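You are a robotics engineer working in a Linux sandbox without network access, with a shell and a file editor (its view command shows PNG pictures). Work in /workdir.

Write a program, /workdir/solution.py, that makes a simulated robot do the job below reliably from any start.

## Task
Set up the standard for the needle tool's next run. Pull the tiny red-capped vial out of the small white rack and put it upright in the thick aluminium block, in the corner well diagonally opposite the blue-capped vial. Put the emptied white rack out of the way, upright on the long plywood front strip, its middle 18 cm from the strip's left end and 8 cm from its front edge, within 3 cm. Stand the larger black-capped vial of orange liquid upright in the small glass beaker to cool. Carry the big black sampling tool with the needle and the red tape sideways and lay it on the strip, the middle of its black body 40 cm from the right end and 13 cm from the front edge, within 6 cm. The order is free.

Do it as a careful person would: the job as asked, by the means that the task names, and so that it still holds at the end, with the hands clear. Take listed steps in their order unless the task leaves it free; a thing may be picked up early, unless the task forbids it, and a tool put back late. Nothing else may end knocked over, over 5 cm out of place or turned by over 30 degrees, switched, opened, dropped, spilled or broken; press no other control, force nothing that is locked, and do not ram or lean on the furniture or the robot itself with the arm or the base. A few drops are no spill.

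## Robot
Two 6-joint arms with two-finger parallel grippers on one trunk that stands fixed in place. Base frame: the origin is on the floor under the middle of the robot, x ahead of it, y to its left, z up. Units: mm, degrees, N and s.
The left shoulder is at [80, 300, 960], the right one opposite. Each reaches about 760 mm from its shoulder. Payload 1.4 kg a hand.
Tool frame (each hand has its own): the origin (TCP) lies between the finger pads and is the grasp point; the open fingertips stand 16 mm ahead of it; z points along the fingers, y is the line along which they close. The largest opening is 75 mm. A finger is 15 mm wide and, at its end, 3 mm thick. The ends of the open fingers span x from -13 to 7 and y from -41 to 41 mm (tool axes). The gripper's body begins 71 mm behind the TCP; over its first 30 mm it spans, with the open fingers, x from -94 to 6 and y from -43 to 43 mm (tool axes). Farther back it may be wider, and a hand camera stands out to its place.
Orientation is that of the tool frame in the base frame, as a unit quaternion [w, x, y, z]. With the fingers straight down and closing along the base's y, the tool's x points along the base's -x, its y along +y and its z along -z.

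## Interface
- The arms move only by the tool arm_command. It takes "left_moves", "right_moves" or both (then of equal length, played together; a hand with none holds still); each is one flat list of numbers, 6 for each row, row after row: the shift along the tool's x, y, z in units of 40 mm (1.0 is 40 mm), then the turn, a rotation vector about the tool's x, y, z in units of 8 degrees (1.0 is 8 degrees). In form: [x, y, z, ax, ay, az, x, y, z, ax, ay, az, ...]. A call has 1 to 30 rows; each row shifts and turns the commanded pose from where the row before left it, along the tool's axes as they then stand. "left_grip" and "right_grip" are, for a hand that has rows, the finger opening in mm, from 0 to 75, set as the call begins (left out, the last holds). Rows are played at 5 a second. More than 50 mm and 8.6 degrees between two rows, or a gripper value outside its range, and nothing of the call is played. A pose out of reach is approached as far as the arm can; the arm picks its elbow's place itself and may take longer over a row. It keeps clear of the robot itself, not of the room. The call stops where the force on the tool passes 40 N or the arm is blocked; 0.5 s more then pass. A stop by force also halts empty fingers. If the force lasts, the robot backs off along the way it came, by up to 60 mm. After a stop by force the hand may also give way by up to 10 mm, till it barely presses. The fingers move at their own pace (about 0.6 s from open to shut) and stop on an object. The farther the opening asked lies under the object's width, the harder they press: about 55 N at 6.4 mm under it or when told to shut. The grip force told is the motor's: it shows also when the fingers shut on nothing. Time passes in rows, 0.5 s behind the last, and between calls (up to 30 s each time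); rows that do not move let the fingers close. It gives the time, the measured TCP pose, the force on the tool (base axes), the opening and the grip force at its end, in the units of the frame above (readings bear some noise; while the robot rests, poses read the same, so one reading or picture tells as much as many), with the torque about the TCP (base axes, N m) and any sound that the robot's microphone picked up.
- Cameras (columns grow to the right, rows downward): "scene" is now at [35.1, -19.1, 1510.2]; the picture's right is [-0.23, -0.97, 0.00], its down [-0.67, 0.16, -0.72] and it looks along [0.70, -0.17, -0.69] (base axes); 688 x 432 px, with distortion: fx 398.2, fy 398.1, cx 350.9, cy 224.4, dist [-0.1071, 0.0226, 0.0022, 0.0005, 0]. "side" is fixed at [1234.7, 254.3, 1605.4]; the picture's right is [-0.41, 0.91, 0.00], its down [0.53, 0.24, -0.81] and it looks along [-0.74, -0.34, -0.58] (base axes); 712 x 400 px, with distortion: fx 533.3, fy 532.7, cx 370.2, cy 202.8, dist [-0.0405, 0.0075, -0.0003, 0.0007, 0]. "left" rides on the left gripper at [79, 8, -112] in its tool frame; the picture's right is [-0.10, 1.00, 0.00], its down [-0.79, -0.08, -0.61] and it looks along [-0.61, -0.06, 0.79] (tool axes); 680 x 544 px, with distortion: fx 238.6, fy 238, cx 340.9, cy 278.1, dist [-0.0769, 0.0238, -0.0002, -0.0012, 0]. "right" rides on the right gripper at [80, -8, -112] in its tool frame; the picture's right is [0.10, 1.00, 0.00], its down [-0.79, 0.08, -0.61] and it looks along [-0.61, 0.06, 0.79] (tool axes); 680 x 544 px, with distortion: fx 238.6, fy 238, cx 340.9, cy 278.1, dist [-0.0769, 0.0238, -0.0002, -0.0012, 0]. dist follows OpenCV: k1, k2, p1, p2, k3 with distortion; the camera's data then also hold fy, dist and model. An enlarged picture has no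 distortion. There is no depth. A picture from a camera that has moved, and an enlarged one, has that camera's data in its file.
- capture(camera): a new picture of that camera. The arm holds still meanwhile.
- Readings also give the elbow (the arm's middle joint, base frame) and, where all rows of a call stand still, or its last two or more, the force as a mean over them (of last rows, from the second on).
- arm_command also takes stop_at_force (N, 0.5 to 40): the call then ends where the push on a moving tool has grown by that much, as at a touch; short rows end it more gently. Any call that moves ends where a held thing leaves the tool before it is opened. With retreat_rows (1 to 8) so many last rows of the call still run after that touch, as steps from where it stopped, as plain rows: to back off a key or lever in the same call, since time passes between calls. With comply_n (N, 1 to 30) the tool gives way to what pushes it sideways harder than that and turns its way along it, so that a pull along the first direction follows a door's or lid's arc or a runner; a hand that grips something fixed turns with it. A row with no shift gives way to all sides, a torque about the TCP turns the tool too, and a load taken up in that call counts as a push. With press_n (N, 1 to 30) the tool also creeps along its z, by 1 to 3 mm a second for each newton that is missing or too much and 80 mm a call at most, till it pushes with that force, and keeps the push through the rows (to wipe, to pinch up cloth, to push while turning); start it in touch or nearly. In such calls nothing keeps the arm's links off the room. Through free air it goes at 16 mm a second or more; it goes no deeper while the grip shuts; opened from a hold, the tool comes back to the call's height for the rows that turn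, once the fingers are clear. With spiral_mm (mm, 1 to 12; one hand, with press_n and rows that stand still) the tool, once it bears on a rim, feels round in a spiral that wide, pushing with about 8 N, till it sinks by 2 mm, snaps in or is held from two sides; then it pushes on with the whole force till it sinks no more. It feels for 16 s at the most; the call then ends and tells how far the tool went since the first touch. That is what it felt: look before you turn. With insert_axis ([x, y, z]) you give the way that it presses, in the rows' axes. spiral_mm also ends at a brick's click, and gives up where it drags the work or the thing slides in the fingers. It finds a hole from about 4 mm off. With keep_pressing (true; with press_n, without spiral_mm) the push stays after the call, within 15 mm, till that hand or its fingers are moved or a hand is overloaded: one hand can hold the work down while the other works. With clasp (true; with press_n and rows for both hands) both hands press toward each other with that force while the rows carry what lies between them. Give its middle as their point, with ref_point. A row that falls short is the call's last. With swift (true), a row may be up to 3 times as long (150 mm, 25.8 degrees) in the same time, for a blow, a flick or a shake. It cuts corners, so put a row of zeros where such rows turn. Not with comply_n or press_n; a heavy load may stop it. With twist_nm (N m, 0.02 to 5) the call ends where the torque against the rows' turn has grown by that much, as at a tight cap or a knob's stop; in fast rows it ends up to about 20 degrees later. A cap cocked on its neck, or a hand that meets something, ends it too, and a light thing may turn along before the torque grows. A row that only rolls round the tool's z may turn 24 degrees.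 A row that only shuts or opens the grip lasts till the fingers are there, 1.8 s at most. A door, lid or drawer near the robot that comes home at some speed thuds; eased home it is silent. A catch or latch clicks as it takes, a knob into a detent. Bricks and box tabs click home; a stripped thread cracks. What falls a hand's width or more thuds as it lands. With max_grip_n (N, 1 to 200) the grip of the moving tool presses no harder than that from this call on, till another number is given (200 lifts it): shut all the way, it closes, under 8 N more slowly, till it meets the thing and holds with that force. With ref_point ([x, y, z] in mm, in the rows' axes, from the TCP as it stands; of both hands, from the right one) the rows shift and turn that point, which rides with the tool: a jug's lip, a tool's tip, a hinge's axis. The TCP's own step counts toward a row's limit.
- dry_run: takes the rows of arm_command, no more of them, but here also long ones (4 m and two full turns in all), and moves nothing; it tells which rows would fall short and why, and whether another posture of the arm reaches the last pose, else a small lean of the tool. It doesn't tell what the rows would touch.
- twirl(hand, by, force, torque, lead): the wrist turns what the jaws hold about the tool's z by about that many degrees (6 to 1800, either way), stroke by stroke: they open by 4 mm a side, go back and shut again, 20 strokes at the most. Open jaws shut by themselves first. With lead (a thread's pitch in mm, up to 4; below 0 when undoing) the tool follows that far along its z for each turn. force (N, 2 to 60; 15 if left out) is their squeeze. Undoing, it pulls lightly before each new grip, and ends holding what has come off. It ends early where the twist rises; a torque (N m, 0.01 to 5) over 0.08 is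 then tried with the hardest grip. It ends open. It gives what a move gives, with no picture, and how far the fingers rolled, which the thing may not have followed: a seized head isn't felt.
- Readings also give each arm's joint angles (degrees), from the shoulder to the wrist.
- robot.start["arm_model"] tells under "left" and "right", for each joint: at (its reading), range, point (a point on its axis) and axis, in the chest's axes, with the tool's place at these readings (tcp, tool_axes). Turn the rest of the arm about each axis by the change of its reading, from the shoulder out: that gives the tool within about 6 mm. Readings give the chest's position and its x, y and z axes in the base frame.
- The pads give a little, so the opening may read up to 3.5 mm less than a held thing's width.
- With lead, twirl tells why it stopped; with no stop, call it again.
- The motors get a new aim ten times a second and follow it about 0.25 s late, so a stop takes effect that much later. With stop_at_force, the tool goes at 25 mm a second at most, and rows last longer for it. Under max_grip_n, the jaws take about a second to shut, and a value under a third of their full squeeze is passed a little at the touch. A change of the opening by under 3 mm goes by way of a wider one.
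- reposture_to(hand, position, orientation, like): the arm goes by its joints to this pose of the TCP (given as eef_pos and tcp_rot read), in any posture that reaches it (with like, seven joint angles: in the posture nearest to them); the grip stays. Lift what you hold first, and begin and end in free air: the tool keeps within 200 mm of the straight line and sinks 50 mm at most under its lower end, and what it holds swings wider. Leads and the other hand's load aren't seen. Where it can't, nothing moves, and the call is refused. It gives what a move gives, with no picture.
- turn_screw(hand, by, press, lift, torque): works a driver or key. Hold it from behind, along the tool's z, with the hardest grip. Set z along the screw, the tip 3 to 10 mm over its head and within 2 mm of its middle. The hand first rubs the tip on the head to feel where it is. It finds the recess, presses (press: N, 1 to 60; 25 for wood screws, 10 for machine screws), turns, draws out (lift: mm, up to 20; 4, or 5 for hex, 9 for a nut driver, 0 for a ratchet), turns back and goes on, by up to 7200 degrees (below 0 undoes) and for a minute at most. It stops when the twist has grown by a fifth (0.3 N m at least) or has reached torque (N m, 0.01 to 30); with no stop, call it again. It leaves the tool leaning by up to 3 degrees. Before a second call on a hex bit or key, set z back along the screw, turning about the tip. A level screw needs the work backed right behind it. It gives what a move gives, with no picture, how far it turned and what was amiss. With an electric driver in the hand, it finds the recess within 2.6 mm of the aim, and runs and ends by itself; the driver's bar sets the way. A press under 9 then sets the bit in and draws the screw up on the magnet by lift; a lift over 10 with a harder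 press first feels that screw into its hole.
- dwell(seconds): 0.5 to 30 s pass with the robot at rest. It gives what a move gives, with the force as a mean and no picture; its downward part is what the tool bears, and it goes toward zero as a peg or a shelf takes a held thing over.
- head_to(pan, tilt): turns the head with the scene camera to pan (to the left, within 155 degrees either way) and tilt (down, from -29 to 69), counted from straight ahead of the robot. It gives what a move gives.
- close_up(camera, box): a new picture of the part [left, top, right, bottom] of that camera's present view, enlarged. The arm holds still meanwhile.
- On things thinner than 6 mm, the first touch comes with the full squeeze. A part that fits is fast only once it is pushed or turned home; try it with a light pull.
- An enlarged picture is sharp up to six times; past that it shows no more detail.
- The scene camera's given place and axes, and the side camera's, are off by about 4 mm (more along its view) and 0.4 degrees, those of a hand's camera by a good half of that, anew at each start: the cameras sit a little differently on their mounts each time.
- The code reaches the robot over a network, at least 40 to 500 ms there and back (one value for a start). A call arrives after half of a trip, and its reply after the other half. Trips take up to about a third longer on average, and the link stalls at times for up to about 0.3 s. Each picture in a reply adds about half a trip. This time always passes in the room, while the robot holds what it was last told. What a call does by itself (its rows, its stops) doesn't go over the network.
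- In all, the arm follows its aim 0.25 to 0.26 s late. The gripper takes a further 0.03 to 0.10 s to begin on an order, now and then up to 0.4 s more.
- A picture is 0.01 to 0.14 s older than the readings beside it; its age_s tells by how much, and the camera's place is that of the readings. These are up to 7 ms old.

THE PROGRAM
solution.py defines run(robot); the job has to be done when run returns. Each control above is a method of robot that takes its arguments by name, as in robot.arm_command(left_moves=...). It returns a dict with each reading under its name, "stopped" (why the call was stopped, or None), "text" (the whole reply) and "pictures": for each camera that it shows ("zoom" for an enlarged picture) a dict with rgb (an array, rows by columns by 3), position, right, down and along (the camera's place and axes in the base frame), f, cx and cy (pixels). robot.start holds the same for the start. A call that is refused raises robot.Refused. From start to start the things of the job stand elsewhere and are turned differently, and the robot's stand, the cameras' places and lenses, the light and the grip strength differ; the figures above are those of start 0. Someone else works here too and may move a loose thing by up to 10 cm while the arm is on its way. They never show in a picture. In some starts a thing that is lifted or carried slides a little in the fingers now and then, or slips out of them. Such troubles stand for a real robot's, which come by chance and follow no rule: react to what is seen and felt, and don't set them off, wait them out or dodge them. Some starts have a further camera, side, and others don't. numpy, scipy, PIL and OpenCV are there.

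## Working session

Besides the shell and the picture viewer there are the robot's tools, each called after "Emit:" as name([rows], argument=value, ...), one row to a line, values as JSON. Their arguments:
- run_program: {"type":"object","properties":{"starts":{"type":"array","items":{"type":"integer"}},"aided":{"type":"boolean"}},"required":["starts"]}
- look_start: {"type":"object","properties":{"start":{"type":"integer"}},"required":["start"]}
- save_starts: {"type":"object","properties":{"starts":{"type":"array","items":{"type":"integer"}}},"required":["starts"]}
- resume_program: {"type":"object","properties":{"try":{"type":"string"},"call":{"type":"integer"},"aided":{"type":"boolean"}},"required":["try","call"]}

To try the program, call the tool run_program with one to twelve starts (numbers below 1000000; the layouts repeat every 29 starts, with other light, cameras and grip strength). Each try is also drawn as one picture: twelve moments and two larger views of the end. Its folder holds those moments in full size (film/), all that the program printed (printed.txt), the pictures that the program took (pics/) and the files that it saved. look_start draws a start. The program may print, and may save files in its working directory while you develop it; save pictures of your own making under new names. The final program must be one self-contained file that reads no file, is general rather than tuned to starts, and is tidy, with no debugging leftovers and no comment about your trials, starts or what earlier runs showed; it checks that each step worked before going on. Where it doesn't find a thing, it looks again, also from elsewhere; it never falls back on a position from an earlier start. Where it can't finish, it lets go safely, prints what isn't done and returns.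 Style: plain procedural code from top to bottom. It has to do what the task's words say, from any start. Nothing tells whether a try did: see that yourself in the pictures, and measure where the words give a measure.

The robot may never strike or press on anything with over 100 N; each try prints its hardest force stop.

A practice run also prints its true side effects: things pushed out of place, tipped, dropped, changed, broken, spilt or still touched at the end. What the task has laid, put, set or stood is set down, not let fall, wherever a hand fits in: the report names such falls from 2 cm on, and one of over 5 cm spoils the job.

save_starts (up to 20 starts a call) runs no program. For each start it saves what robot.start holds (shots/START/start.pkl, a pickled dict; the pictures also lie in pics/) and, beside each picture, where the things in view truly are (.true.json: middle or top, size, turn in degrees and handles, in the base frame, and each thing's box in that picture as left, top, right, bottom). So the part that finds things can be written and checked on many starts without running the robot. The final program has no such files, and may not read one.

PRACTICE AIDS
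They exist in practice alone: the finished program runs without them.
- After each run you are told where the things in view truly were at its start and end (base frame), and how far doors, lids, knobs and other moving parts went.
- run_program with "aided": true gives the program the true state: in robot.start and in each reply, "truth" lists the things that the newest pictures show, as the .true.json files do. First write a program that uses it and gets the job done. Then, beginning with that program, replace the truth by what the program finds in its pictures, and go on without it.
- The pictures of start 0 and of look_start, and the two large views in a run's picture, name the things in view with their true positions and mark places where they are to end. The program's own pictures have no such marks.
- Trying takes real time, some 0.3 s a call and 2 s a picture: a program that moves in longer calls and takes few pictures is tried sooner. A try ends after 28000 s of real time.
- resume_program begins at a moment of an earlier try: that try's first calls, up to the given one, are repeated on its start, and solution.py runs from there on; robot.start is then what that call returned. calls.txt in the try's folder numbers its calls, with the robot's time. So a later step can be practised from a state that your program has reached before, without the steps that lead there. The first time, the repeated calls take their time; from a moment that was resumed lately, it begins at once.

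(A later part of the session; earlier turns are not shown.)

```bash
cd /workdir; cat src/e_models.py src/f_match.py src/g_find.py
```

```text
# ---------------------------------------------------------------- what the things look like
# A thing has marks for the wide search: (colour, spot radius or 0 for an area, full contrast, weight, points),
# and convex parts whose outlines serve the exact fit: (colour, corners, which side of it counts).

def grid(xs, ys, z):
    return np.array([[x, y, z] for x in xs for y in ys], float)


def ring(centre, radius, count=20):
    angles = np.arange(count) * 2 * np.pi / count
    return np.asarray(centre, float) + radius * np.c_[np.cos(angles), np.sin(angles), 0 * angles]


def cylinder(x, y, radius, low, high):
    return np.r_[ring([x, y, low], radius), ring([x, y, high], radius)]


def box(xs, ys, low, high):
    return np.r_[grid(xs, ys, low), grid(xs, ys, high)]


RACK_TOP, BLOCK_TOP, WELL_FLOOR, BEAKER_FLOOR, GLASS_TOP = TABLE + np.array([16, 40, 19, 7, 73])
RED_TOP, SMALL_VIAL = TABLE + 38, 35
RACK_HOLES = grid(np.arange(-36, 37, 18), (-18, 0, 18), RACK_TOP)
WELLS = grid(np.arange(-27, 28, 18), np.arange(-45, 46, 18), BLOCK_TOP)
TOOL_SCREWS = np.array([[39.7, -149.6, 35], [-21, -149.6, 35], [59.4, 81.8, 35], [19.2, -84.4, 41],
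                        [-27.2, -79.5, 41], [0, -22, 69], [0, 16.2, 69]]) + TABLE * UP
TOOL_TAPE = np.array([[-5.1, -120.8, 34], [-13.1, -145.7, 34], [-46.4, -119.2, 34], [-46.4, -150, 34]]) + TABLE * UP
TOOL_MIDDLE = np.array([10, -34, TABLE + 17.0])
STRIP_LENGTH, STRIP_DEPTH = 1280, 300

ALL_ROUND, NEAR_SIDE, FAR_SIDE = (-1, 1), (0.1, 1), (-1, -0.7)


def fingertips(width):
    """The ends of both fingers, in tool axes."""
    corners = ((5, 0.3, 16), (-6, 0.3, 16), (-20.2, 0.3, 0), (5, 0.3, 0), (5, 3, 16), (5, 5.9, 0))
    return [('dark', np.array([(x, side * (width / 2 + y), z) for x, y, z in corners]), ALL_ROUND) for side in (-1, 1)]


def strip_end(side):
    """The strip seen from the front corner of its left (1) or right (-1) end."""
    inward = -side * np.array([10, 60, 150, 250, 350])
    return SimpleNamespace(
        yaws=np.arange(-4, 5, 2), likeness=0.55, share=0.5,
        marks=[('wood', 0, 1, 1, grid((10, 60, 120), inward[:2], TABLE)), ('wood', 0, 1, 1, grid([8], inward, TABLE - 30)),
               ('wood', 0, 1, -1, grid((20, 60, 120), (12 * side, 40 * side), TABLE)),
               ('wood', 0, 1, -1, grid([-10], inward, TABLE - 35))],
        parts=[('wood', box((0, STRIP_DEPTH), (0, -side * STRIP_LENGTH), TABLE - 35, TABLE), ALL_ROUND)])


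TOOL_DARK = np.r_[grid((-38, 58), (-105, -60, -15, 30, 78), TABLE + 34), grid((15, 58), [-146], TABLE + 34),
                  grid((-38, 10, 58), (-146, 78), TABLE + 5)]
TOOL_BESIDE = np.concatenate([grid(xs, ys, z) for z in (TABLE, TABLE + 34)
                              for xs, ys in (((-58, 78), (-140, -110, 75)), ((-35, 20), (-168, 100)))])
TOOL_RED = grid((-40, -20), (-140, -127), TABLE + 34)
TOOL_BODY = [('dark', box((-46.5, 66), (-156, 88), TABLE, TABLE + 34), ALL_ROUND)]
LOOKS = {
    'left end': strip_end(1),
    'right end': strip_end(-1),
    'rack': SimpleNamespace(
        yaws=np.arange(-90, 90, 3), likeness=0.55, share=0.55,
        marks=[('dark', 6, 0.35, 1, RACK_HOLES),
               ('blue', 0, 0.3, 1, grid((-45, -9, 9, 45), (-27, -9, 9, 27), RACK_TOP)),
               ('blue', 0, 0.3, -1, np.r_[grid((-40, 0, 40), (-42, 42), TABLE + 8), grid((-62, 62), (-20, 0, 20), TABLE + 8)])],
        parts=[('dark', ring(hole, 6.3), ALL_ROUND) for hole in RACK_HOLES]),
    'block': SimpleNamespace(
        yaws=np.arange(-90, 90, 3), likeness=0.55, share=0.35,
        marks=[('dark', 6, 0.3, 1, WELLS),
               ('dark', 6, 0.3, -0.4, np.r_[grid((-45, 45), (-45, -9, 9, 45), BLOCK_TOP), grid((-27, 27), (-63, 63), BLOCK_TOP)])],
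        parts=[part for well in WELLS for part in (
            ('dark', ring(well, 6.9), NEAR_SIDE), ('light', ring(well, 6.9), FAR_SIDE),
            ('dark', ring(well - 0.8 * UP, 6.3), FAR_SIDE))]),
    'orange vial': SimpleNamespace(
        yaws=[0], likeness=0.28, share=0.4,
        marks=[('dark', 11, 1.5, 1, [[0, 0, GLASS_TOP - 6]]), ('orange', 11, 0.9, 1, [[0, 0, TABLE + 30]])],
        parts=[('dark', cylinder(0, 0, 10.5, GLASS_TOP - 12.5, GLASS_TOP), ALL_ROUND),
               ('orange', cylinder(0, 0, 10.2, TABLE + 24.6, TABLE + 34), ALL_ROUND)]),
    'beaker': SimpleNamespace(
        yaws=[0], likeness=0.5, share=0.45,
        marks=[('dark', 3, 0.2, 1, ring([0, 0, GLASS_TOP], 29, 16)),
               ('olive', 0, 0.15, 2, np.r_[ring([0, 0, BEAKER_FLOOR], 21, 12), ring([0, 0, BEAKER_FLOOR], 10, 4)]),
               ('bare', 0, 1, 1, ring([0, 0, BEAKER_FLOOR], 36, 16)),
               ('olive', 0, 0.15, -1, ring([0, 0, BEAKER_FLOOR], 36, 16))],
        parts=[('dark', ring([0, 0, BEAKER_FLOOR], 24.7, 32), ALL_ROUND)]),
    'tool body': SimpleNamespace(
        yaws=np.arange(-180, 180, 3), likeness=0.5, share=0.1, parts=TOOL_BODY,
        marks=[('dark', 0, 1.3, 1, TOOL_DARK), ('dark', 0, 1.3, -1, TOOL_BESIDE), ('red', 0, 0.6, 1, TOOL_RED)]),
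    'tool': SimpleNamespace(
        yaws=np.arange(-16, 16.1, 0.5), likeness=0.7, share=0.35,
        marks=[('light', 3, 0.4, 1, TOOL_SCREWS), ('red', 0, 0.6, 0.3, TOOL_RED)],
        parts=[('light', cylinder(u, v, 2.7, z - 0.8, z + 0.3), ALL_ROUND) for u, v, z in TOOL_SCREWS]),
}


# ---------------------------------------------------------------- finding things in pictures

def colour(view, name):
    """How strongly each pixel has a colour, as a log ratio to the plywood in the same picture."""
    if not hasattr(view, 'tints'):
        logs = np.log(cv2.GaussianBlur(view.rgb.astype(np.float32), (0, 0), 0.7) + 15)
        sample = logs[::4, ::4].reshape(-1, 3)
        warm = sample[(abs(sample[:, 0] - sample[:, 2] - 0.45) < 0.25) & (abs(sample[:, 0] - sample[:, 1] - 0.13) < 0.12)]
        wood = np.median(warm[warm[:, 1] >= np.median(warm[:, 1])], 0) if len(warm) > 50 else np.log([205, 185, 140])
        red, green, blue = np.moveaxis(logs - wood.astype(np.float32), 2, 0)
        light = (red + green + blue) / 3
        unlike = np.hypot(red - green, 0.8 * (green - blue))
        view.tints = {'light': light, 'dark': -light, 'red': red - green, 'orange': red - blue, 'blue': blue - red,
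                      'wood': np.clip(1.3 - 5 * unlike - np.maximum(abs(light) - 0.5, 0) * 2, 0, 1),
                      'bare': np.clip(2 - 8 * abs(light), 0, 1) * (unlike < 0.2),
                      'olive': np.clip(np.minimum(-light - 0.08, 1.0 + light), 0, 1) * (unlike < 0.2)}
    return view.tints[name]


def sampled(image, pixels, outside=0.0):
    pixels = pixels.astype(np.float32)
    return cv2.remap(image, pixels[..., 0], pixels[..., 1], cv2.INTER_LINEAR, borderValue=outside)


def mark_map(view, tint, radius, full, plane, step):
    """How well each point of a level plane shows a mark, from -1 to 1."""
    flat = sampled(colour(view, tint), project(view, plane))
    if not radius:
        return np.clip(flat / full, 0, 1)
    reach = int(1.5 * radius / step) + 1
    distance = step * np.hypot(*np.mgrid[-reach:reach + 1, -reach:reach + 1])
    inner, outer = distance <= 0.8 * radius, (distance > 1.1 * radius) & (distance <= 1.5 * radius + step / 2)
    return np.clip(cv2.filter2D(flat, -1, inner / inner.sum() - outer / outer.sum()) / full, -1, 1)


def search(view, marks, xs, ys, yaws, step=2.0, rise=0.0):
    """The best pose (x, y, yaw) of a thing within ranges of x and y, and its score from 0 to 1."""
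    margin = int(max(np.linalg.norm(np.array(mark[4])[:, :2], axis=1).max() + 2 * mark[1] for mark in marks) / step) + 2
    rows, columns = int((xs[1] - xs[0]) / step) + 1, int((ys[1] - ys[0]) / step) + 1
    x, y = np.meshgrid(xs[0] + step * np.arange(-margin, rows + margin),
                       ys[0] + step * np.arange(-margin, columns + margin), indexing='ij')
    layers = []
    for tint, radius, full, weight, points in marks:
        points = np.array(points, float)
        for height in np.unique(points[:, 2]):
            plane = np.dstack([x, y, np.full_like(x, height - rise)])
            layers.append((weight / len(points) * mark_map(view, tint, radius, full, plane, step), points[points[:, 2] == height]))
    best = -np.inf, None
    for yaw in yaws:
        score = np.zeros((rows, columns), np.float32)
        for layer, points in layers:
            for i, j in np.rint(place(points, (0, 0, yaw))[:, :2] / step).astype(int) + margin:
                score += layer[i:i + rows, j:j + columns]
        i, j = np.unravel_index(score.argmax(), score.shape)
        if score[i, j] > best[0]:
            best = score[i, j], np.array([xs[0] + step * i, ys[0] + step * j, yaw])
    return best[1], best[0] / sum(max(mark[3], 0) for mark in marks)


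def outline(view, corners, facing, pose, rise):
    """Points along the outline of a convex part in a picture, in the thing's frame, with their outward normals."""
    pixels = project(view, place(corners, pose) - rise * UP)
    hull = cv2.convexHull(pixels.astype(np.float32), returnPoints=False)[:, 0]
    points, normals = [], []
    for a, b in zip(hull, np.roll(hull, -1)):
        side = pixels[b] - pixels[a]
        count = int(min(np.linalg.norm(side) / 9, 150)) + 1
        shares = (np.arange(count)[:, None] + 0.5) / count
        points += list(corners[a] + shares * (corners[b] - corners[a]))
        normals += [np.array([side[1], -side[0]]) / max(np.linalg.norm(side), 1e-6)] * count
    points, normals = np.array(points), np.array(normals)
    middle = corners.mean(0)
    toward = ((view.position - place(middle, pose)) @ yawed(pose[2]))[:2]
    outward = (points - middle)[:, :2]
    cosine = outward @ toward / (np.linalg.norm(outward, axis=1) * np.linalg.norm(toward) + 1e-9)
    wanted = (cosine >= facing[0]) & (cosine <= facing[1])
    return points[wanted], normals[wanted]


def align(view, parts, pose, span, step):
    """The shift of a thing, within a span, at which its outlines show the most contrast."""
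    steps = np.arange(-span, span + 0.1, step, dtype=np.float32)
    shifts = np.stack(np.meshgrid(steps, steps, steps[abs(steps) < 25]), -1).reshape(-1, len(steps), 1, 3)
    score = -2e-5 * (shifts[..., 0, :] ** 2).sum(-1)
    for tint, corners, facing in parts:
        points, normals = outline(view, corners, facing, pose, 0)
        some = np.linspace(0, len(points) - 1, min(len(points), max(3, 120 // len(parts)))).astype(int)
        pixels = project(view, place(points[some], pose) + shifts).reshape(len(shifts), -1, 2)
        across = np.tile(normals[some], (len(steps), 1)) * 0.9 * view.focal[0] / np.linalg.norm(place(corners[0], pose) - view.position)
        contrast = sampled(colour(view, tint), pixels - across) - sampled(colour(view, tint), pixels + across)
        score += np.clip(contrast / 0.4, -0.5, 1).reshape(*score.shape, -1).mean(-1) / len(parts)
    return shifts.reshape(-1, 3)[score.argmax()]


def edges(view, parts, pose, rise, reach):
    """Near each outline point, the place where the part's colour falls off most steeply."""
    found = []
    steps = np.linspace(-1, 1, 41)
    height, width = view.rgb.shape[:2]
    for tint, corners, facing in parts:
        points, normals = outline(view, corners, facing, pose, rise)
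        if not len(points):
            continue
        there = place(points, pose) - rise * UP
        pixels = project(view, there)
        scale = view.focal[0] / np.maximum((there - view.position) @ view.axes[2], 20)
        span = np.maximum(reach * scale, 3)
        track = pixels[:, None] + (steps[:, None] * span[:, None, None]) * normals[:, None]
        fall = sampled(colour(view, tint), track - 1.2 * normals[:, None]) - sampled(colour(view, tint), track + 1.2 * normals[:, None])
        peak = (fall * (1 - 0.5 * steps ** 2)).argmax(1)
        near = np.maximum(fall - 0.7 * fall[np.arange(len(peak)), peak, None], 0) * (abs(steps - steps[peak, None]) * span[:, None] < 3)
        shift = span * (near @ steps) / (near.sum(1) + 1e-9)
        inside = np.all((track > 2) & (track < [width - 3, height - 3]), axis=(1, 2))
        found.append(np.c_[points, normals, pixels + shift[:, None] * normals, scale, fall.max(1)][inside])
    return np.concatenate(found)


def fit(view, parts, pose, rise=0.0, free=(1, 1, 1, 1), reaches=(3, 2, 1.2, 1)):
    """Fit the parts' outlines to the picture. Gives the pose, the camera's missing height, and the share that fits."""
    values, free = np.r_[pose, rise].astype(float), np.array(free, bool)
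    share = 0.0
    for reach in reaches:
        found = edges(view, parts, values[:3], values[3], reach)
        if len(found) < 12:
            return values[:3], values[3], 0.0
        points, normals, pixels, scale, strength = found[:, :3], found[:, 3:5], found[:, 5:7], found[:, 7], found[:, 8]
        weight = np.clip(strength / 0.15, 0, 1)

        def misfit(change):
            trial = values.copy()
            trial[free] += change
            gaps = ((project(view, place(points, trial) - trial[3] * UP) - pixels) * normals).sum(1)
            return gaps / np.maximum(0.2 * reach * scale, 0.6)

        change = least_squares(lambda c: np.r_[np.sqrt(weight) * misfit(c), 0.1 * c], np.zeros(free.sum()), loss='cauchy').x
        share = np.mean((abs(misfit(change)) < 2) & (strength > 0.06))
        values[free] += change
    return values[:3], values[3], share


# ---------------------------------------------------------------- where the things are

def extent(parts, pose):
    return place(np.concatenate([corners for _, corners, _ in parts]), pose)


def strip_ranges():
    left, right = state.things['left end'], state.things['right end']
    return (left[0], left[0] + STRIP_DEPTH), (right[1], left[1])


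def find_in(view, name, xs, ys):
    """Search a head camera's view for a thing. Gives its pose, or None."""
    look = LOOKS[name]
    pose, score = search(view, look.marks, xs, ys, look.yaws, 3.0 if name == 'tool body' or 'end' in name else 2.0)
    pose, _, share = fit(view, look.parts, pose, free=(1, 1, len(look.yaws) > 1, 0),
                         reaches=(3, 2) if len(look.parts) > 2 else (8, 5, 3))
    say('find', name, pose, float(score), float(share), true_xy(name) - pose[:2])  #DEBUG
    return pose if score > look.likeness and share > look.share else None


def find(names, aims, ranges=None):
    """Look for things with the head camera, from one direction after another, and note their poses."""
    missing = list(names)
    for aim in aims:
        view = head_look([600, aim, TABLE])
        for name in list(missing):
            pose = find_in(view, name, *(ranges or strip_ranges()))
            if pose is not None:
                state.things[name] = pose
                missing.remove(name)
        if not missing:
            return view
    raise Trouble('the %s is not to be seen' % missing[0])


def find_strip():
    find(['left end'], (500, 700, 300), ((250, 800), (250, 1050)))
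    find(['right end'], (-500, -700, -300), ((250, 800), (-1050, -250)))


def find_small(*names):
    return find(names, state.things['left end'][1] - np.array([300, 500, 100, 700]))


def find_tool():
    """Find the tool's black body, then its exact pose from its screw heads."""
    look = LOOKS['tool']
    for aims in ((600, 400), (400, 800), (800, 1000), (200, 1000)):
        view = find(['tool body'], state.things['right end'][1] + np.array(aims))
        rough = state.things.pop('tool body')
        view = enlarge(view, extent(TOOL_BODY, rough), 1.3)
        pose, score = search(view, look.marks, (rough[0] - 35, rough[0] + 35), (rough[1] - 35, rough[1] + 35), rough[2] + look.yaws, 1.0)
        pose, _, share = fit(view, look.parts, pose, free=(1, 1, 1, 0), reaches=(2, 1.5))
        say('find tool', pose, float(score), float(share), true_xy('tool') - pose[:2])  #DEBUG
        if score > look.likeness:
            state.things['tool'] = pose
            return
    raise Trouble('the tool is not to be seen clearly')


def inspect(name):
    """An enlarged view of a thing from the head camera, with the thing's pose as that view shows it."""
    look, pose = LOOKS[name], state.things[name]
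    corners = extent(look.parts, pose)
    view = enlarge(head_look(corners.mean(0)), np.r_[corners, corners + 25 * UP], 1.3)
    shift = align(view, look.parts, pose, 7, 1)
    seen_at, rise, share = fit(view, look.parts, pose + [shift[0], shift[1], 0], -shift[2], (1, 1, len(look.yaws) > 1, 0), (2, 1.5, 1))
    say('inspect', name, seen_at - pose, float(rise), float(share))  #DEBUG
    view.position = view.position + np.r_[pose[:2] - seen_at[:2], rise]
    return view


def sight(arm, name, parts=None, wide=False):
    """See a thing with the hand camera, and learn from it where the hand truly is. Gives the enlarged view."""
    pose, look = state.things[name], LOOKS[name]
    parts = parts or look.parts
    free = (1, 1, len(look.yaws) > 1, 1)
    view = hand_look(arm)
    shift = align(view, parts + (TOOL_BODY if name == 'tool' else []), pose, *((36, 2) if wide else (7, 1)))
    seen_at, rise, _ = fit(view, parts, pose + [shift[0], shift[1], 0], -shift[2], free, (2, 1.5))
    corners = extent(parts, seen_at) - rise * UP
    view = enlarge(view, np.r_[corners, corners + 25 * UP] if name in ('rack', 'block') else corners, 1.15)
    seen_at, rise, share = fit(view, parts, seen_at, rise, free, (2, 1.2, 1, 0.7))
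    correction = np.r_[pose[:2] - seen_at[:2], rise]
    if name == 'beaker':
        way = place([0, 0, BEAKER_FLOOR], pose) - correction - view.position
        correction = correction - way * rise / way[2]
    say('sight', name, correction, 'yaw %.1f' % (seen_at[2] - pose[2]), float(share), 'shift', arm.shift + correction)  #DEBUG
    if share < look.share or np.abs((arm.shift + correction)[:2]).max() > 30:
        raise Trouble('the %s is not where it was' % name)
    arm.shift = arm.shift + correction
    view.position = view.position + correction
    pose[2] = seen_at[2]
    return view


def strongest(view, tint, points):
    """Which of the points shows a colour most, and how strongly."""
    around = np.asarray(points)[:, None] + ring([0, 0, 0], 4.5, 12)
    strength = np.median(sampled(colour(view, tint), project(view, around)), axis=1)
    return strength.argmax(), strength.max()
```

```bash
cd /workdir; cat src/h_plan.py src/m_hold.py src/n_steps.py src/o_tool.py src/y_debug.py
```

```text
# ---------------------------------------------------------------- choosing how to hold the hand

# Outlines on the table as rounded boxes: middle (x, y), half sizes (x, y), rounding, and the top's height.
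BULK = {
    'rack': [(0, 0, 49, 31, 0, RACK_TOP)],
    'block': [(0, 0, 43, 64, 0, BLOCK_TOP)],
    'orange vial': [(0, 0, 0, 0, 11, GLASS_TOP)],
    'beaker': [(0, 0, 0, 0, 33, GLASS_TOP + 7)],
    'tool': [(10, -34, 57, 122, 0, TABLE + 41), (0, 0, 43, 56, 0, TABLE + 70), (63, -63, 33, 13, 0, TABLE + 56),
             (-64, 20, 18, 45, 0, TABLE + 35), (51, -205, 0, 50, 4, TABLE + 25)],
}


def hand_spheres(arm, width):
    """The parts of the hand that hang lowest, as spheres (x, y, z, radius) in tool axes."""
    fingers = [(x, side * (width / 2 + thick), z, 1) for side in (-1, 1)
               for z, bulge, back in ((16, 3, -6), (0, 7, -22), (-20, 15, -42), (-40, 24, -56), (-60, 28, -56))
               for thick in (0, bulge) for x in (6, back)]
    body = [(x, y, z, 2) for x in (6, -45, -94) for y in (-43, 0, 43) for z in (-71, -101)]
    stalk = [(x, 8 * arm.side * x / 87, -126, 7) for x in (20, 40, 60)]
    return np.array(fingers + body + stalk + [(87, 8 * arm.side, -122, 18)], float)


def gap_to(points, name):
    local = (points - place([0, 0, 0], state.things[name])) @ yawed(state.things[name][2])
    gaps = []
    for x, y, half_x, half_y, rounding, top in BULK[name]:
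        beside = np.linalg.norm(np.maximum(abs(local[:, :2] - [x, y]) - [half_x, half_y], 0), axis=1) - rounding
        above = local[:, 2] - top
        gaps.append(np.where((beside > 0) & (above > 0), np.hypot(beside, above), np.maximum(beside, above)))
    return np.min(gaps, 0)


def clearance(arm, tcp, axes, width, target):
    """How far the hand keeps from the strip and from all things; its fingers may come close to the target."""
    spheres = hand_spheres(arm, width)
    points, behind = tcp + spheres[:, :3] @ axes.T, spheres[:, 2] < -50
    gaps = [(np.maximum(points[:, 2] - TABLE, state.things['left end'][0] - points[:, 0]) - spheres[:, 3])[behind]]
    for name in BULK:
        if name in state.things:
            gaps.append((gap_to(points, name) - spheres[:, 3])[behind | (name != target)])
    return np.concatenate(gaps).min()


def sight_line(arm, tcp, axes, point):
    """How far the hand camera's line of sight to a point passes from the beaker."""
    camera = tcp + axes @ [79, 8 * arm.side, -112]
    return gap_to(camera + np.linspace(0, 1, 20)[:, None] * (point - camera), 'beaker').min()


def bearing(arm, point):
    return np.degrees(np.arctan2(point[1] - arm.root[1], point[0] - arm.root[0]))


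def best_heading(arm, point, held_at, lean, width, target, headings=None):
    """The heading that suits best to bring a point of the hand to a point in the room, and how well it suits."""
    best = -np.inf, None
    straight = bearing(arm, point)
    for heading in straight + np.arange(-48, 49, 2) if headings is None else headings:
        axes = hand_axes(lean, heading)
        tcp = point - axes @ held_at
        if reachable(arm, tcp, axes, MAX_STRETCH - 3) and reachable(arm, tcp + 20 * UP, axes, MAX_STRETCH + 2):
            merit = min(clearance(arm, tcp, axes, width, target), 16) - 0.06 * abs(heading - straight)
            if target == 'block':
                merit += 0.4 * min(sight_line(arm, tcp + 20 * UP, axes, point - 11 * UP), 16)
            best = max(best, (merit, heading), key=lambda entry: entry[0])
    return best[1], best[0]


def best_hold(arm, visits, held_at, width, leans):
    """One lean of the fingers for all visits (point, target, headings or None), and a heading for each visit."""
    options = []
    for lean in leans:
        choices = [best_heading(arm, point, held_at, lean, width, target, headings) for point, target, headings in visits]
        merits = [merit for _, merit in choices]
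        options.append((min(merits) + 0.3 * sum(merits) - 0.1 * abs(lean - 45), lean, [heading for heading, _ in choices]))
    merit, lean, headings = max(options, key=lambda entry: entry[0])
    say('hold', lean, np.array(headings), float(merit))  #DEBUG
    if not np.isfinite(merit):
        raise Trouble('the %s is out of reach' % ' or the '.join(visit[1] for visit in visits))
    return lean, headings


def within_reach(arm, tcp, axes):
    """The same pose, with the fingers leaning forward as much more as the arm needs to get there."""
    across = np.cross(axes[:, 2], UP)
    for extra in range(25):
        leaned = turn(extra * across / np.linalg.norm(across)) @ axes
        if reachable(arm, tcp, leaned):
            return tcp, leaned
    raise Trouble('a pose is out of reach')



def level_ahead(axes):
    way = axes[:, 2] * [1, 1, 0]
    return way / np.linalg.norm(way)


def free_way(arm, tcp, axes):
    """How far the hand and its load keep from all things."""
    load = tcp + arm.load[:, :3] @ axes.T
    gaps = [(gap_to(load, name) - arm.load[:, 3]).min() for name in BULK if name in state.things and len(load)]
    return min([clearance(arm, tcp, axes, opening(arm), None), *gaps])


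def travel(arm, tcp, axes, grip=None, pace=22, margin=12):
    """Go up, across and down to a pose, no higher than it takes to clear everything."""
    start, start_axes = true_pose(arm)
    tcp, axes = within_reach(arm, tcp, axes)
    shares = np.linspace(0, 1, int(np.linalg.norm(tcp - start) / 15) + 3)
    for height in np.arange(min(start[2], tcp[2]), TABLE + 250, 6):
        poses = [within_reach(arm, np.maximum(start + s * (tcp - start), [-np.inf, -np.inf, height]),
                              start_axes @ turn(s * turn_of(start_axes.T @ axes))) for s in shares]
        if min(free_way(arm, *pose) for pose in poses) > margin:
            break
    say('travel', tcp, 'height', float(height), level=2)  #DEBUG
    waypoints = line(arm, (start, start_axes), poses[0]) + [joints_for(arm, *pose) for pose in poses] + line(arm, poses[-1], (tcp, axes))
    if not run_through(arm, np.array(waypoints) + arm.trim, pace, grip):
        raise Trouble('the arm was stopped on its way')


# ---------------------------------------------------------------- taking and setting down

def unfold(arm, point):
    if true_pose(arm)[0][2] > TABLE + 200:
        swing(arm, folded(bearing(arm, point)))


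def calibrate(arm):
    """Learn how the hand camera sits on its mount, from the fingertips seen against bare plywood."""
    end = state.things[arm.name + ' end']
    for inward in (70, 150, 230):
        tcp = np.array([end[0], end[1] - arm.side * (inward + 80 * (arm.side < 0)), TABLE + 100])
        unfold(arm, tcp)
        travel(arm, tcp, hand_axes(15, bearing(arm, tcp)), grip=65)
        set_grip(arm, 65)
        tcp, axes = true_pose(arm)
        parts = fingertips(opening(arm))
        view = enlarge(hand_view(arm, take(arm.name)), tcp + extent(parts, (0, 0, 0)) @ axes.T, 1.25)
        view.position, view.axes = (view.position - tcp) @ axes, view.axes @ axes
        shift = align(view, parts, np.zeros(3), 7, 0.7)
        pose, rise, share = fit(view, parts, np.r_[shift[:2], 0], -shift[2], (1, 1, 0, 1), (1.5, 1, 0.7, 0.5))
        say('mount', arm.name, np.array2string(np.r_[pose[:2], -rise], precision=2), float(share))  #DEBUG
        if share > 0.5:
            arm.mount = np.r_[pose[:2], -rise]
            return


def reach_for(arm, name, tcp, axes, width):
    """Bring the open fingers just over a grasp pose, steering by the hand camera."""
    unfold(arm, tcp)
    travel(arm, tcp + 65 * UP - 30 * level_ahead(axes), axes, width)
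    sight(arm, name, wide=True)
    go(arm, *within_reach(arm, tcp + 25 * UP, axes), tolerance=2.5)
    return sight(arm, name)


def check_grip(arm, width):
    if not width - 5 < opening(arm) < width + 2:
        raise Trouble('the fingers do not hold it')


def grasp(arm, width, force):
    set_grip(arm, 0, max_grip_n=force)
    say('grasp', float(opening(arm)), float(state.reading[arm.name + '_grip_force']))  #DEBUG
    check_grip(arm, width)


def touch_down(arm, depth, step=2.0):
    """Lower the hand in short steps until it no longer follows, by the depth at most. Tells whether it touched."""
    tcp, axes = true_pose(arm)
    lowest, heights = tcp[2] - depth, [tcp[2]]
    trim = commanded_joints(arm) - read_joints(arm)
    for count in range(1, int((depth + 20) / step)):
        play(arm, [joints_for(arm, tcp - count * step * UP, axes) + trim])
        heights.append(true_pose(arm)[0][2])
        lag = heights[-1] - (tcp[2] - count * step)
        say('down', count, true_pose(arm)[0] - tcp, float(lag), commanded_joints(arm) - read_joints(arm), level=2)  #DEBUG
        if heights[-1] < lowest:
            return False
        if lag > 9 and heights[-3] - heights[-1] < 0.4 * 2 * step:
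            return True
    return True


def release(arm, width, rise=45):
    """Stop pressing, open the fingers and take them away upward."""
    tcp, axes = true_pose(arm)
    play(arm, [read_joints(arm) + arm.trim])
    set_grip(arm, width, max_grip_n=200)
    arm.load = np.zeros((0, 4))
    move(arm, *within_reach(arm, tcp + rise * UP - 0.3 * rise * level_ahead(axes), axes), pace=8)


def load_up(arm, name, points, radius):
    tcp, axes = true_pose(arm)
    arm.load = np.c_[(np.array(points) - tcp) @ axes, np.full(len(points), radius)]
    state.things.pop(name, None)


# ---------------------------------------------------------------- the orange vial

def cool_orange_vial(arm):
    held_at = np.array([1.0, 0, 8])
    cap = place([0, 0, GLASS_TOP - 5.5], state.things['orange vial'])
    cap_in_beaker = place([0, 0, cap[2] + BEAKER_FLOOR - TABLE], state.things['beaker'])
    lean, headings = best_hold(arm, [(cap, 'orange vial', None), (cap_in_beaker, 'beaker', None)], held_at, 40, range(34, 60, 3))
    axes = hand_axes(lean, headings[0])
    reach_for(arm, 'orange vial', cap - axes @ held_at, axes, 44)
    go(arm, cap - axes @ held_at, axes, pace=6)
    snap(arm, 'opre', cylinder(*cap[:2], 20, 905, 990))  #DEBUG
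    grasp(arm, 21, 30)
    snap(arm, 'ogrip', cylinder(*cap[:2], 20, 905, 990))  #DEBUG
    tcp, axes = true_pose(arm)
    held_at = (cap - tcp) @ axes * [1, 0, 1]
    load_up(arm, 'orange vial', [cap - 57 * UP, cap - 30 * UP], 11)
    move(arm, *within_reach(arm, tcp + 20 * UP, axes), pace=6)
    axes = yawed(headings[1] - headings[0]) @ axes
    tcp = cap_in_beaker - axes @ held_at
    travel(arm, tcp + 85 * UP - 45 * level_ahead(axes), axes, pace=15)
    check_grip(arm, 21)
    DBG.tag = 'beaker'  #DEBUG
    sight(arm, 'beaker', wide=True)
    snap(arm, 'oheld', true_pose(arm)[0] + cylinder(0, 0, 20, -80, 10))  #DEBUG
    go(arm, *within_reach(arm, tcp + 85 * UP, axes), tolerance=2.5)
    go(arm, tcp + 8 * UP, axes, pace=8, tolerance=2)
    say('touch', touch_down(arm, 16), true_pose(arm)[0] - tcp)
    snap(arm, 'odown', cylinder(*cap_in_beaker[:2], 30, 905, 990))  #DEBUG
    release(arm, 31)
    snap(arm, 'odone', cylinder(*cap_in_beaker[:2], 30, 905, 990))  #DEBUG
    tell('orange vial'); tell('beaker')  #DEBUG


# ---------------------------------------------------------------- the red vial

CORNER_WELLS = grid((-27, 27), (-45, 45), BLOCK_TOP)


def target_well():
    """The corner well diagonally opposite the blue cap, in the block's frame."""
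    caps = CORNER_WELLS + (WELL_FLOOR + SMALL_VIAL - BLOCK_TOP) * UP
    index, strength = strongest(inspect('block'), 'blue', place(caps, state.things['block']))
    say('blue', index, float(strength))  #DEBUG
    return CORNER_WELLS[index] * [-1, -1, 1]


def red_hole():
    caps = RACK_HOLES + (RED_TOP - RACK_TOP) * UP
    index, strength = strongest(inspect('rack'), 'red', place(caps, state.things['rack']))
    say('red', index, float(strength))  #DEBUG
    return caps[index] - 3 * UP


def move_red_vial(arm):
    held_at = np.array([1.5, 0, 9])
    well, hole = target_well(), red_hole()
    cap_in_well = well + (WELL_FLOOR + SMALL_VIAL - 3 - BLOCK_TOP) * UP
    cap = place(hole, state.things['rack'])
    lean, headings = best_hold(arm, [(cap, 'rack', None), (place(cap_in_well, state.things['block']), 'block', None)],
                               held_at, 30, range(40, 68, 2))
    axes = hand_axes(lean, headings[0])
    DBG.tag = 'rack'  #DEBUG
    reach_for(arm, 'rack', cap - axes @ held_at, axes, 30)
    cap = place(hole, state.things['rack'])
    go(arm, cap - axes @ held_at, axes, pace=6, tolerance=0.9)
    sight(arm, 'rack')
    settle(arm, cap - axes @ held_at, axes, tolerance=0.9)
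    snap(arm, 'rpre', cylinder(*cap[:2], 12, 905, 950))  #DEBUG
    grasp(arm, 13, 30)
    snap(arm, 'rgrip', cylinder(*cap[:2], 12, 905, 950))  #DEBUG
    tcp, axes = true_pose(arm)
    held_at = (cap - tcp) @ axes
    say('held_at', held_at)
    held_at[1] = 0
    load_up(arm, None, [cap - 26 * UP], 6)
    move(arm, *within_reach(arm, tcp + 32 * UP, axes), pace=4)
    snap(arm, 'rheld', true_pose(arm)[0] + cylinder(0, 0, 12, -45, 5))  #DEBUG
    tell('rack')
    axes = yawed(headings[1] - headings[0]) @ axes
    tcp = place(cap_in_well, state.things['block']) - axes @ held_at
    travel(arm, tcp + 50 * UP, axes, pace=15)
    check_grip(arm, 13)
    DBG.tag = 'block'  #DEBUG
    sight(arm, 'block', wide=True)
    for height in (30, 26):
        tcp = place(cap_in_well, state.things['block']) - axes @ held_at
        go(arm, tcp + height * UP, axes, pace=6, tolerance=0.7)
        sight(arm, 'block')
        snap(arm, 'rover', place(well, state.things['block']) + cylinder(0, 0, 12, -5, 45))  #DEBUG
        tell('red'); tell('block'); say('miss', true_pose(arm)[0] - tcp)
    settle(arm, tcp + 26 * UP, axes, tolerance=0.6)
    say('miss', true_pose(arm)[0] - tcp)
    say('touch', touch_down(arm, 32), true_pose(arm)[0] - tcp)
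    snap(arm, 'rdown', place(well, state.things['block']) + cylinder(0, 0, 12, -5, 45))  #DEBUG
    tell('red')
    release(arm, 24)
    snap(arm, 'rdone', place(well, state.things['block']) + cylinder(0, 0, 12, -5, 45))  #DEBUG
    tell('red')


# ---------------------------------------------------------------- the rack

def rack_goal():
    return np.r_[state.things['left end'][:2] + [80, -180], 0]


def clear_rack_away(arm):
    held_at, grip_point = np.array([6.0, 0, 16]), np.array([-20, 0, TABLE + 5])
    pose, goal = state.things['rack'], rack_goal()
    lean, _ = best_hold(arm, [(place(grip_point, pose), 'rack', [pose[2]]), (place(grip_point, goal), 'rack', [0])],
                        held_at, 75, range(30, 62, 2))
    axes = hand_axes(lean, pose[2])
    DBG.tag = 'rack2'  #DEBUG
    reach_for(arm, 'rack', place(grip_point, pose) - axes @ held_at, axes, 75)
    axes = hand_axes(lean, pose[2])
    go(arm, place(grip_point, pose) - axes @ held_at, axes, pace=6, tolerance=1.5)
    grasp(arm, 62, 30)
    snap(arm, 'kgrip')  #DEBUG
    tcp, axes = true_pose(arm)
    load_up(arm, 'rack', place(grid((-41, 0, 41), (-23, 23), TABLE + 8), pose), 8)
    move(arm, *within_reach(arm, tcp + 18 * UP, axes), pace=6)
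    tcp, axes = place((tcp - place([0, 0, 0], pose)) @ yawed(pose[2]), goal), yawed(-pose[2]) @ axes
    travel(arm, tcp + 18 * UP, axes, pace=15, margin=5)
    check_grip(arm, 62)
    snap(arm, 'kheld')  #DEBUG
    go(arm, tcp + 10 * UP, axes, pace=6, tolerance=2.5)
    say('touch', touch_down(arm, 22), true_pose(arm)[0] - tcp)
    release(arm, 75)
    state.things['rack'] = goal
    snap(arm, 'kdone')  #DEBUG
    tell('rack')


# ---------------------------------------------------------------- the sampling tool

TOOL_WEIGHT = 10.0


def tool_goal():
    return np.r_[state.things['right end'][:2] + [130, 400], TOOL_MIDDLE[2]]


def tool_hold(pose, lean):
    """The hand's pose on the tool: on the bracket if that faces the robot, else round the nearer vial's cradle."""
    heading = wrapped(pose[2], 180)
    if abs(wrapped(pose[2])) > 90:
        axes = hand_axes(lean, heading)
        return place([58, -63, TABLE + 43], pose) - axes @ [6, 0, 16], axes
    axes = hand_axes(lean, heading, 90)
    return place([-26.5, -30, TABLE + 54], pose) - axes @ [0, 2.8 * np.sign(axes[2, 1]), 11], axes


def bear(arm, shift, turned, force, pace=12):
    """Shift and turn the hand while it pushes upward with a force, which carries the weight of its load."""
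    axes = read_pose(arm)[1]
    count = int(max(np.linalg.norm(shift) / pace, abs(turned) / 2, 3)) + 1
    up = axes.T @ UP
    rows = [[*((yawed(turned * row / count) @ axes).T @ shift / count / 40), *(up * turned / count / 8)] for row in range(count)]
    state.reading = state.robot.arm_command(**{arm.name + '_moves': [float(v) for v in np.ravel(rows)]}, press_n=float(force),
                                            insert_axis=[float(v) for v in up], keep_pressing=True)
    arm.command = read_pose(arm)
    log('bear', arm.name, read_joints(arm), read_joints(arm), state.reading)  #DEBUG
    say('bear', np.array(shift), float(force), true_pose(arm)[0] - DBG.tcp, turn_of(true_pose(arm)[1] @ DBG.axes.T), float(opening(arm)), state.reading['right_wrist_force'], state.reading['stopped'], state.reading.get('sound'))  #DEBUG
    side('bear', true_pose(arm)[0], 250); tell('tool')  #DEBUG

import pickle
np.set_printoptions(precision=1, suppress=True, linewidth=200)
DBG = SimpleNamespace(n=0, tag='', truth={})
def say(*a, level=1):
    s = ' '.join('%.2f' % x if isinstance(x, float) else str(x) for x in a)
    open('log.txt', 'a').write('%.0f %s\n' % (state.reading['clock'], s))
    if level == 0: print(s)
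def log(kind, name, cmd, meas, r):
    seen(r)
    open('moves.txt', 'a').write('%.1f %s off %s q %s tcp %s op %.1f %.0f F %s %s\n' % (r['clock'], name[0], np.array2string(cmd - meas, precision=2), np.array2string(meas, precision=2), r[name + '_eef_pos'], r[name + '_opening'], r[name + '_grip_force'], r[name + '_wrist_force'], (r['stopped'] or '')[:60] + str(r.get('sound') or '')))
def truth(name=None):
    for t in (state.robot.start.get('truth') or []) if not DBG.truth else []: DBG.truth[t['name']] = t
    return DBG.truth if name is None else DBG.truth.get(name)
def seen(r):
    truth()
    for t in r.get('truth') or []: DBG.truth[t['name']] = t
    return r
def keep(view):
    d = dict(vars(view)); d['rgb'] = cv2.imencode('.png', view.rgb[:, :, ::-1])[1]; d['truth'] = dict(truth()); d['clock'] = state.reading['clock']
    d['arms'] = {k: dict(vars(a), pose=true_pose(a), opening=opening(a)) for k, a in state.arms.items()}; d['things'] = dict(state.things)
    pickle.dump(d, open('v%03d_%s_%s.pkl' % (DBG.n, DBG.tag, getattr(view, 'camera', 'scene') + ('' if view.dist.any() else 'Z')), 'wb')); say('view', DBG.n, DBG.tag, level=2); DBG.n += 1
    return view
def start(robot):
    state.robot, state.reading = robot, robot.start
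    state.arms = {'left': new_arm('left', 1), 'right': new_arm('right', -1)}
    return state.arms['left'], state.arms['right']
TN = {'rack': 'white vial rack', 'block': 'front right well of the vial block', 'orange vial': 'reaction vial', 'beaker': 'small beaker', 'tool': 'needle sampling tool', 'tool body': 'needle sampling tool', 'left end': 'plywood front strip', 'right end': 'plywood front strip', 'red': 'red-capped standard vial'}
def true_xy(n):
    t = truth(TN[n])
    if not t: return np.full(2, np.nan)
    c = np.array(t.get('centre') or t['top'], float)[:2]
    if n.startswith('tool'): return place([10.2, 56.6, 0], [c[0], c[1], t['yaw']])[:2]
    return c + {'block': [27, 45], 'left end': [-131, 635], 'right end': [-131, -645]}.get(n, [0, 0])
def tell(n):
    t = truth(TN[n]); say('TRUTH', n, t and {k: t[k] for k in t if k in ('centre', 'top', 'yaw', 'tilt', 'size')})
def snap(arm, tag, pts=None):
    old = DBG.tag; DBG.tag = tag
    v = keep(hand_view(arm, take(arm.name)))
    if pts is not None: enlarge(v, pts, 1.0)
    DBG.tag = old
def side(tag, c, r):
    if 'side' not in state.robot.start['pictures']: take('scene'); return
    v = as_view(state.robot.start['pictures']['side']); px = project(v, c); w = r * 533 / np.linalg.norm(c - v.position)
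    w = max(w, 60); p = seen(state.robot.close_up(camera='side', box=[int(px[0] - w), int(px[1] - w * .56), int(px[0] + w), int(px[1] + w * .56)]))['pictures']['zoom']
    v = as_view(p); v.camera = 'sidescene'; old = DBG.tag; DBG.tag = tag; keep(v); DBG.tag = old
def fingershot(arm, tag):
    p = state.robot.close_up(camera=arm.name, box=[256, 208, 426, 344])['pictures']['zoom']
    v = as_view(p); t, A = read_pose(arm); v.position = (v.position - t) @ A; v.axes = v.axes @ A; v.w = opening(arm); v.camera = arm.name
    old = DBG.tag; DBG.tag = tag; keep(v); DBG.tag = old
```

```bash
cd /workdir; cat e5.py; echo ------; cat e7.py; echo ------; cat e8.py; echo ------; cat t13.py; echo -----; cat off.py vm.py tabl.py
```

```text
def run(robot):
    L, R = start(robot); park(L); park(R)
    DBG.tag = 'survey'; find_strip(); find_small('block', 'rack', 'beaker', 'orange vial'); find(['tool'], (-200, -400, 0))
    for step in (cool_orange_vial, move_red_vial, clear_rack_away):
        try:
            DBG.tag = step.__name__[:4]
            step(L); park(L)
        except Trouble as t:
            say('TROUBLE', step.__name__, t, level=0); return
------
def sag(arm, joints, weight, centre):
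    return np.degrees(np.degrees(weight * jacobian(arm, joints, centre)[2]) / 1000 / STIFFNESS)
def err(arm):
    (p, a), (q, b) = arm.command, read_pose(arm); return '%.0fmm %.1fdeg' % (np.linalg.norm(p - q), np.linalg.norm(turn_of(a @ b.T)))
def run(robot):
    L, arm = start(robot); fingershot(L, 'f0'); fingershot(arm, 'f0'); park(L); park(arm)
    DBG.tag = 'survey'; find_strip(); find_tool()
    p = np.r_[state.things['right end'][:2] + [20, 230], TABLE + 110]
    swing(arm, folded(bearing(arm, p))); swing(arm, joints_for(arm, *within_reach(arm, p - 25 * UP, hand_axes(10, bearing(arm, p)))))
    for w in (75, 40, 10): set_grip(arm, w); fingershot(arm, 'f1')
    pose = state.things['tool']; held = np.array([6, 0, 16.])
    def grasp_pose():
        axes = hand_axes(45, wrapped(pose[2], 180)); return place([58, -63, 950], pose) - axes @ held, axes
    tcp, axes = grasp_pose(); say('joints', *inverse(arm, tcp, axes))
    DBG.tag = 'tool'
    travel(arm, tcp + 70 * UP - 30 * level_ahead(axes), axes, 45); sight(arm, 'tool', wide=True)
    tcp, axes = grasp_pose(); go(arm, tcp + 35 * UP, axes, tolerance=2); sight(arm, 'tool')
    tcp, axes = grasp_pose(); go(arm, tcp, axes, tolerance=1.5, pace=5)
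    set_grip(arm, 0, max_grip_n=200); say('grip', float(opening(arm)), float(state.reading['right_grip_force']), (true_pose(arm)[0] - tcp) @ axes, commanded_joints(arm) - read_joints(arm))
    tcp, axes = true_pose(arm); com = (place([12, -30, 930], pose) - tcp) @ axes
    for w, dz in [(5, 0), (7, 5), (8, 10), (9, 15), (10, 20), (11, 25), (12, 30), (13, 30), (14, 30)]:
        q = joints_for(arm, tcp + [0, 0, dz], axes); ok = run_through(arm, [q + sag(arm, q, w, com)], 4)
        say('lift', w, dz, ok, true_pose(arm)[0] - tcp, turn_of(true_pose(arm)[1] @ axes.T), 'off', commanded_joints(arm) - read_joints(arm), 'ff', sag(arm, q, w, com), err(arm), float(opening(arm)), state.reading['right_wrist_force'])
        side('lift', tcp, 250); tell('tool')
        if not ok: say(state.reading['text'][:600]); break
    if ok: run_through(arm, [joints_for(arm, tcp, axes)], 6)
    for k in range(3):
        up = true_pose(arm)[1].T @ UP
        state.reading = robot.arm_command(right_moves=[0.] * 60, press_n=13, insert_axis=[float(x) for x in up], keep_pressing=True)
        say('press', true_pose(arm)[0] - tcp, turn_of(true_pose(arm)[1] @ axes.T), state.reading['text'][:700]); side('lift', tcp, 250); tell('tool')
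------
def run(robot):
    L, arm = start(robot); park(L); park(arm)
    DBG.tag = 'survey'; find_strip(); find_tool(); DBG.tag = 'mount'; calibrate(arm)
    pose = state.things['tool']; far = abs(wrapped(pose[2])) < 90; lean = 49 if far else 40
    tcp, axes = tool_hold(pose, lean); say('joints', *inverse(arm, tcp, axes))
    DBG.tag = 'tool'; way = -axes[:, 2] if far else UP
    travel(arm, tcp + 45 * way + 30 * UP, axes, 36 if far else 45); sight(arm, 'tool', wide=True)
    tcp, axes = tool_hold(pose, lean); go(arm, tcp + 25 * way, axes, tolerance=1.5); sight(arm, 'tool')
    tcp, axes = tool_hold(pose, lean); go(arm, tcp + 10 * way, axes, tolerance=1, pace=5)
    c = tcp + 16 * axes[:, 2]; snap(arm, 'tpre', c + box((-25, 25), (-15, 15), -25, 25)); say('pre', (true_pose(arm)[0] - tcp) @ axes)
    move(arm, tcp - (5 if far else 0) * way, axes, pace=3); say('in', (true_pose(arm)[0] - tcp) @ axes, commanded_joints(arm) - read_joints(arm))
    snap(arm, 'tpre', c + box((-25, 25), (-15, 15), -25, 25)); tell('tool')
    set_grip(arm, 0, max_grip_n=200); say('grip', float(opening(arm)), float(state.reading['right_grip_force']), (true_pose(arm)[0] - tcp) @ axes, commanded_joints(arm) - read_joints(arm))
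    snap(arm, 'tgrip', c + box((-25, 25), (-15, 15), -25, 25)); tell('tool')
    DBG.tcp, DBG.axes = tcp, axes = true_pose(arm)
    bear(arm, 20 * UP, 0, 10, 5); bear(arm, 0 * UP, 0, 10); bear(arm, 0 * UP, 0, 10)
    snap(arm, 'tgrip', true_pose(arm)[0] + 16 * axes[:, 2] + box((-25, 25), (-15, 15), -25, 25))
    goal = tool_goal(); turned = -wrapped(pose[2], 180); there = goal + yawed(turned) @ (tcp - place(TOOL_MIDDLE, pose))
    bear(arm, there + 25 * UP - true_pose(arm)[0], turned, 10)
    snap(arm, 'tgrip', true_pose(arm)[0] + 16 * axes[:, 2] + box((-25, 25), (-15, 15), -25, 25))
    bear(arm, there - true_pose(arm)[0], 0, 9, 5); bear(arm, 0 * UP, 0, 5); bear(arm, 0 * UP, 0, 1)
    tcp, axes = true_pose(arm); set_grip(arm, 38 if far else 45); say('open', true_pose(arm)[0] - tcp); move(arm, tcp + 35 * way, axes, pace=5); side('end', tcp, 250); tell('tool'); say('away', true_pose(arm)[0] - tcp)
------
exec(open('off.py').read())
import json
R=SimpleNamespace(name='right',side=-1,root=np.array([60,-300,960.]),shift=np.zeros(3),skew=np.zeros(6))
def sag(arm, joints, weight, centre):
    return np.degrees(np.degrees(weight * jacobian(arm, joints, centre)[2]) / 1000 / STIFFNESS)
for k in range(29):
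    T={t['name']:t for t in json.load(open('shots/%d/pics/000_scene.true.json'%k))['things']}
    t=T['needle sampling tool']; pose=np.r_[place([10.2,56.6,0],[*t['centre'][:2],t['yaw']])[:2],t['yaw']]; far=abs(t['yaw'])<90
    w=np.array(T['front right well of the vial block']['top']); front=w[0]-133; goal=np.array([front+130,w[1]-425])
    def hold(pose,l):
        A=hand_axes(l,wrapped(pose[2],180)); u=39+17.5*np.tan(np.radians(l))+3/np.cos(np.radians(l)) if far else 60
        return place([u,-63,956],pose)-A@[6,0,16],A,u
    s='%2d %s r%.0f y%+3.0f mid %s goal %s'%(k,'far ' if far else 'near',np.hypot(pose[0]-60,pose[1]+300),wrapped(pose[2],180),place(TOOL_MIDDLE,pose)[:2].round(),goal)
    for pull in range(0,120,5):
        P=pose-[pull,0,0]; ok=[l for l in range(45 if far else 25,61) if reachable(R,hold(P,l)[0]+15*UP,hold(P,l)[1],503)]
        if ok: break
    p,A,u=hold(P,ok[0]); q,st=inverse(R,p+15*UP,A); com=(place([12,-30,936],P)-p)@A; sg=sag(R,q,10,com); e=forward(R,q+sg)[0]-forward(R,q)[0]
    print(s,'pull',pull,'lean',ok[0],'u%.0f'%u,'stretch %.0f'%st,'err %.0f'%np.linalg.norm(e),sg)
-----
# offline helpers
import glob,pickle,sys,os
_src=''.join(open(f).read() for f in sorted(glob.glob('/workdir/src/[a-x]_*.py')))
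exec(compile(_src,'src','exec'))
np.set_printoptions(precision=1,suppress=True,linewidth=200)
def say(*a,level=1): pass
def keep(v): return v
def lv(f):
    d=pickle.load(open(f,'rb')); d['rgb']=cv2.imdecode(d['rgb'],1)[:,:,::-1].copy(); d['file']=f; return SimpleNamespace(**d)
def views(pat): return [lv(f) for f in sorted(glob.glob(pat))]
def tc(v,n):
    t=v.truth[n]; return np.array(t.get('centre') or t['top'],float)
def mont(ims,cols,out='/tmp/m.png',s=1.0,names=None):
    ims=[cv2.resize(i if i.ndim==3 else cv2.cvtColor(i,cv2.COLOR_GRAY2RGB),None,fx=s,fy=s,interpolation=cv2.INTER_AREA if s<1 else cv2.INTER_CUBIC) for i in ims]
    H=max(i.shape[0] for i in ims); W=max(i.shape[1] for i in ims); M=np.zeros((H*((len(ims)-1)//cols+1),W*cols,3),np.uint8)
    for k,i in enumerate(ims):
        y,x=k//cols*H,k%cols*W; M[y:y+i.shape[0],x:x+i.shape[1]]=i
        if names: cv2.putText(M,str(names[k]),(x+3,y+14),0,0.45,(255,255,0),1)
    cv2.imwrite(out,M[:,:,::-1])
def dots(v,P,col=(0,255,0),im=None):
    im=v.rgb.copy() if im is None else im
    for u,w in project(v,np.asarray(P,float).reshape(-1,3)):
        if abs(u)<5000 and abs(w)<5000: cv2.circle(im,(int(round(u*16)),int(round(w*16))),14,col,-1,cv2.LINE_AA,4)
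    return im
def short(v): return v.file.split('runs/')[-1].replace('start','s').replace('.pkl','')
DBG=SimpleNamespace()
exec(open('off.py').read())
# vm.py cols scale glob...
V=[v for p in sys.argv[3:] for v in views('runs/'+p)]
mont([v.rgb[::-1,::-1] if 'scene' not in v.file else v.rgb for v in V],int(sys.argv[1]),s=float(sys.argv[2]),names=[short(v) for v in V])
import json,pickle
for s in range(40):
    T={}
    for c in ['scene','side','left','right']:
        try: j=json.load(open(f'shots/{s}/pics/000_{c}.true.json'))
        except: continue
        for t in j['things']:
            T.setdefault(t['name'],t)
    d=pickle.load(open(f'shots/{s}/start.pkl','rb'))
    def f(n):
        t=T.get(n)
        if t is None: return '-'
        p=t.get('centre',t.get('top'))
        return '%4d %4d %3d y%4d'%(p[0],p[1],p[2],t['yaw'])
    well=[n for n in T if 'well' in n]
    print(s,'strip',f('plywood front strip'),'|rack',f('white vial rack'),'|red',f('red-capped standard vial')[:9],'|blk',f('aluminum vial block'),'|blue',f('sample vial')[:9],'|well',f(well[0])[:9] if well else '-','|rv',f('reaction vial')[:9],'|bk',f('small beaker')[:9],'|tool',f('needle sampling tool'), d['head pan, tilt'], len(d['pictures']), well[0][:11] if well else '')
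```

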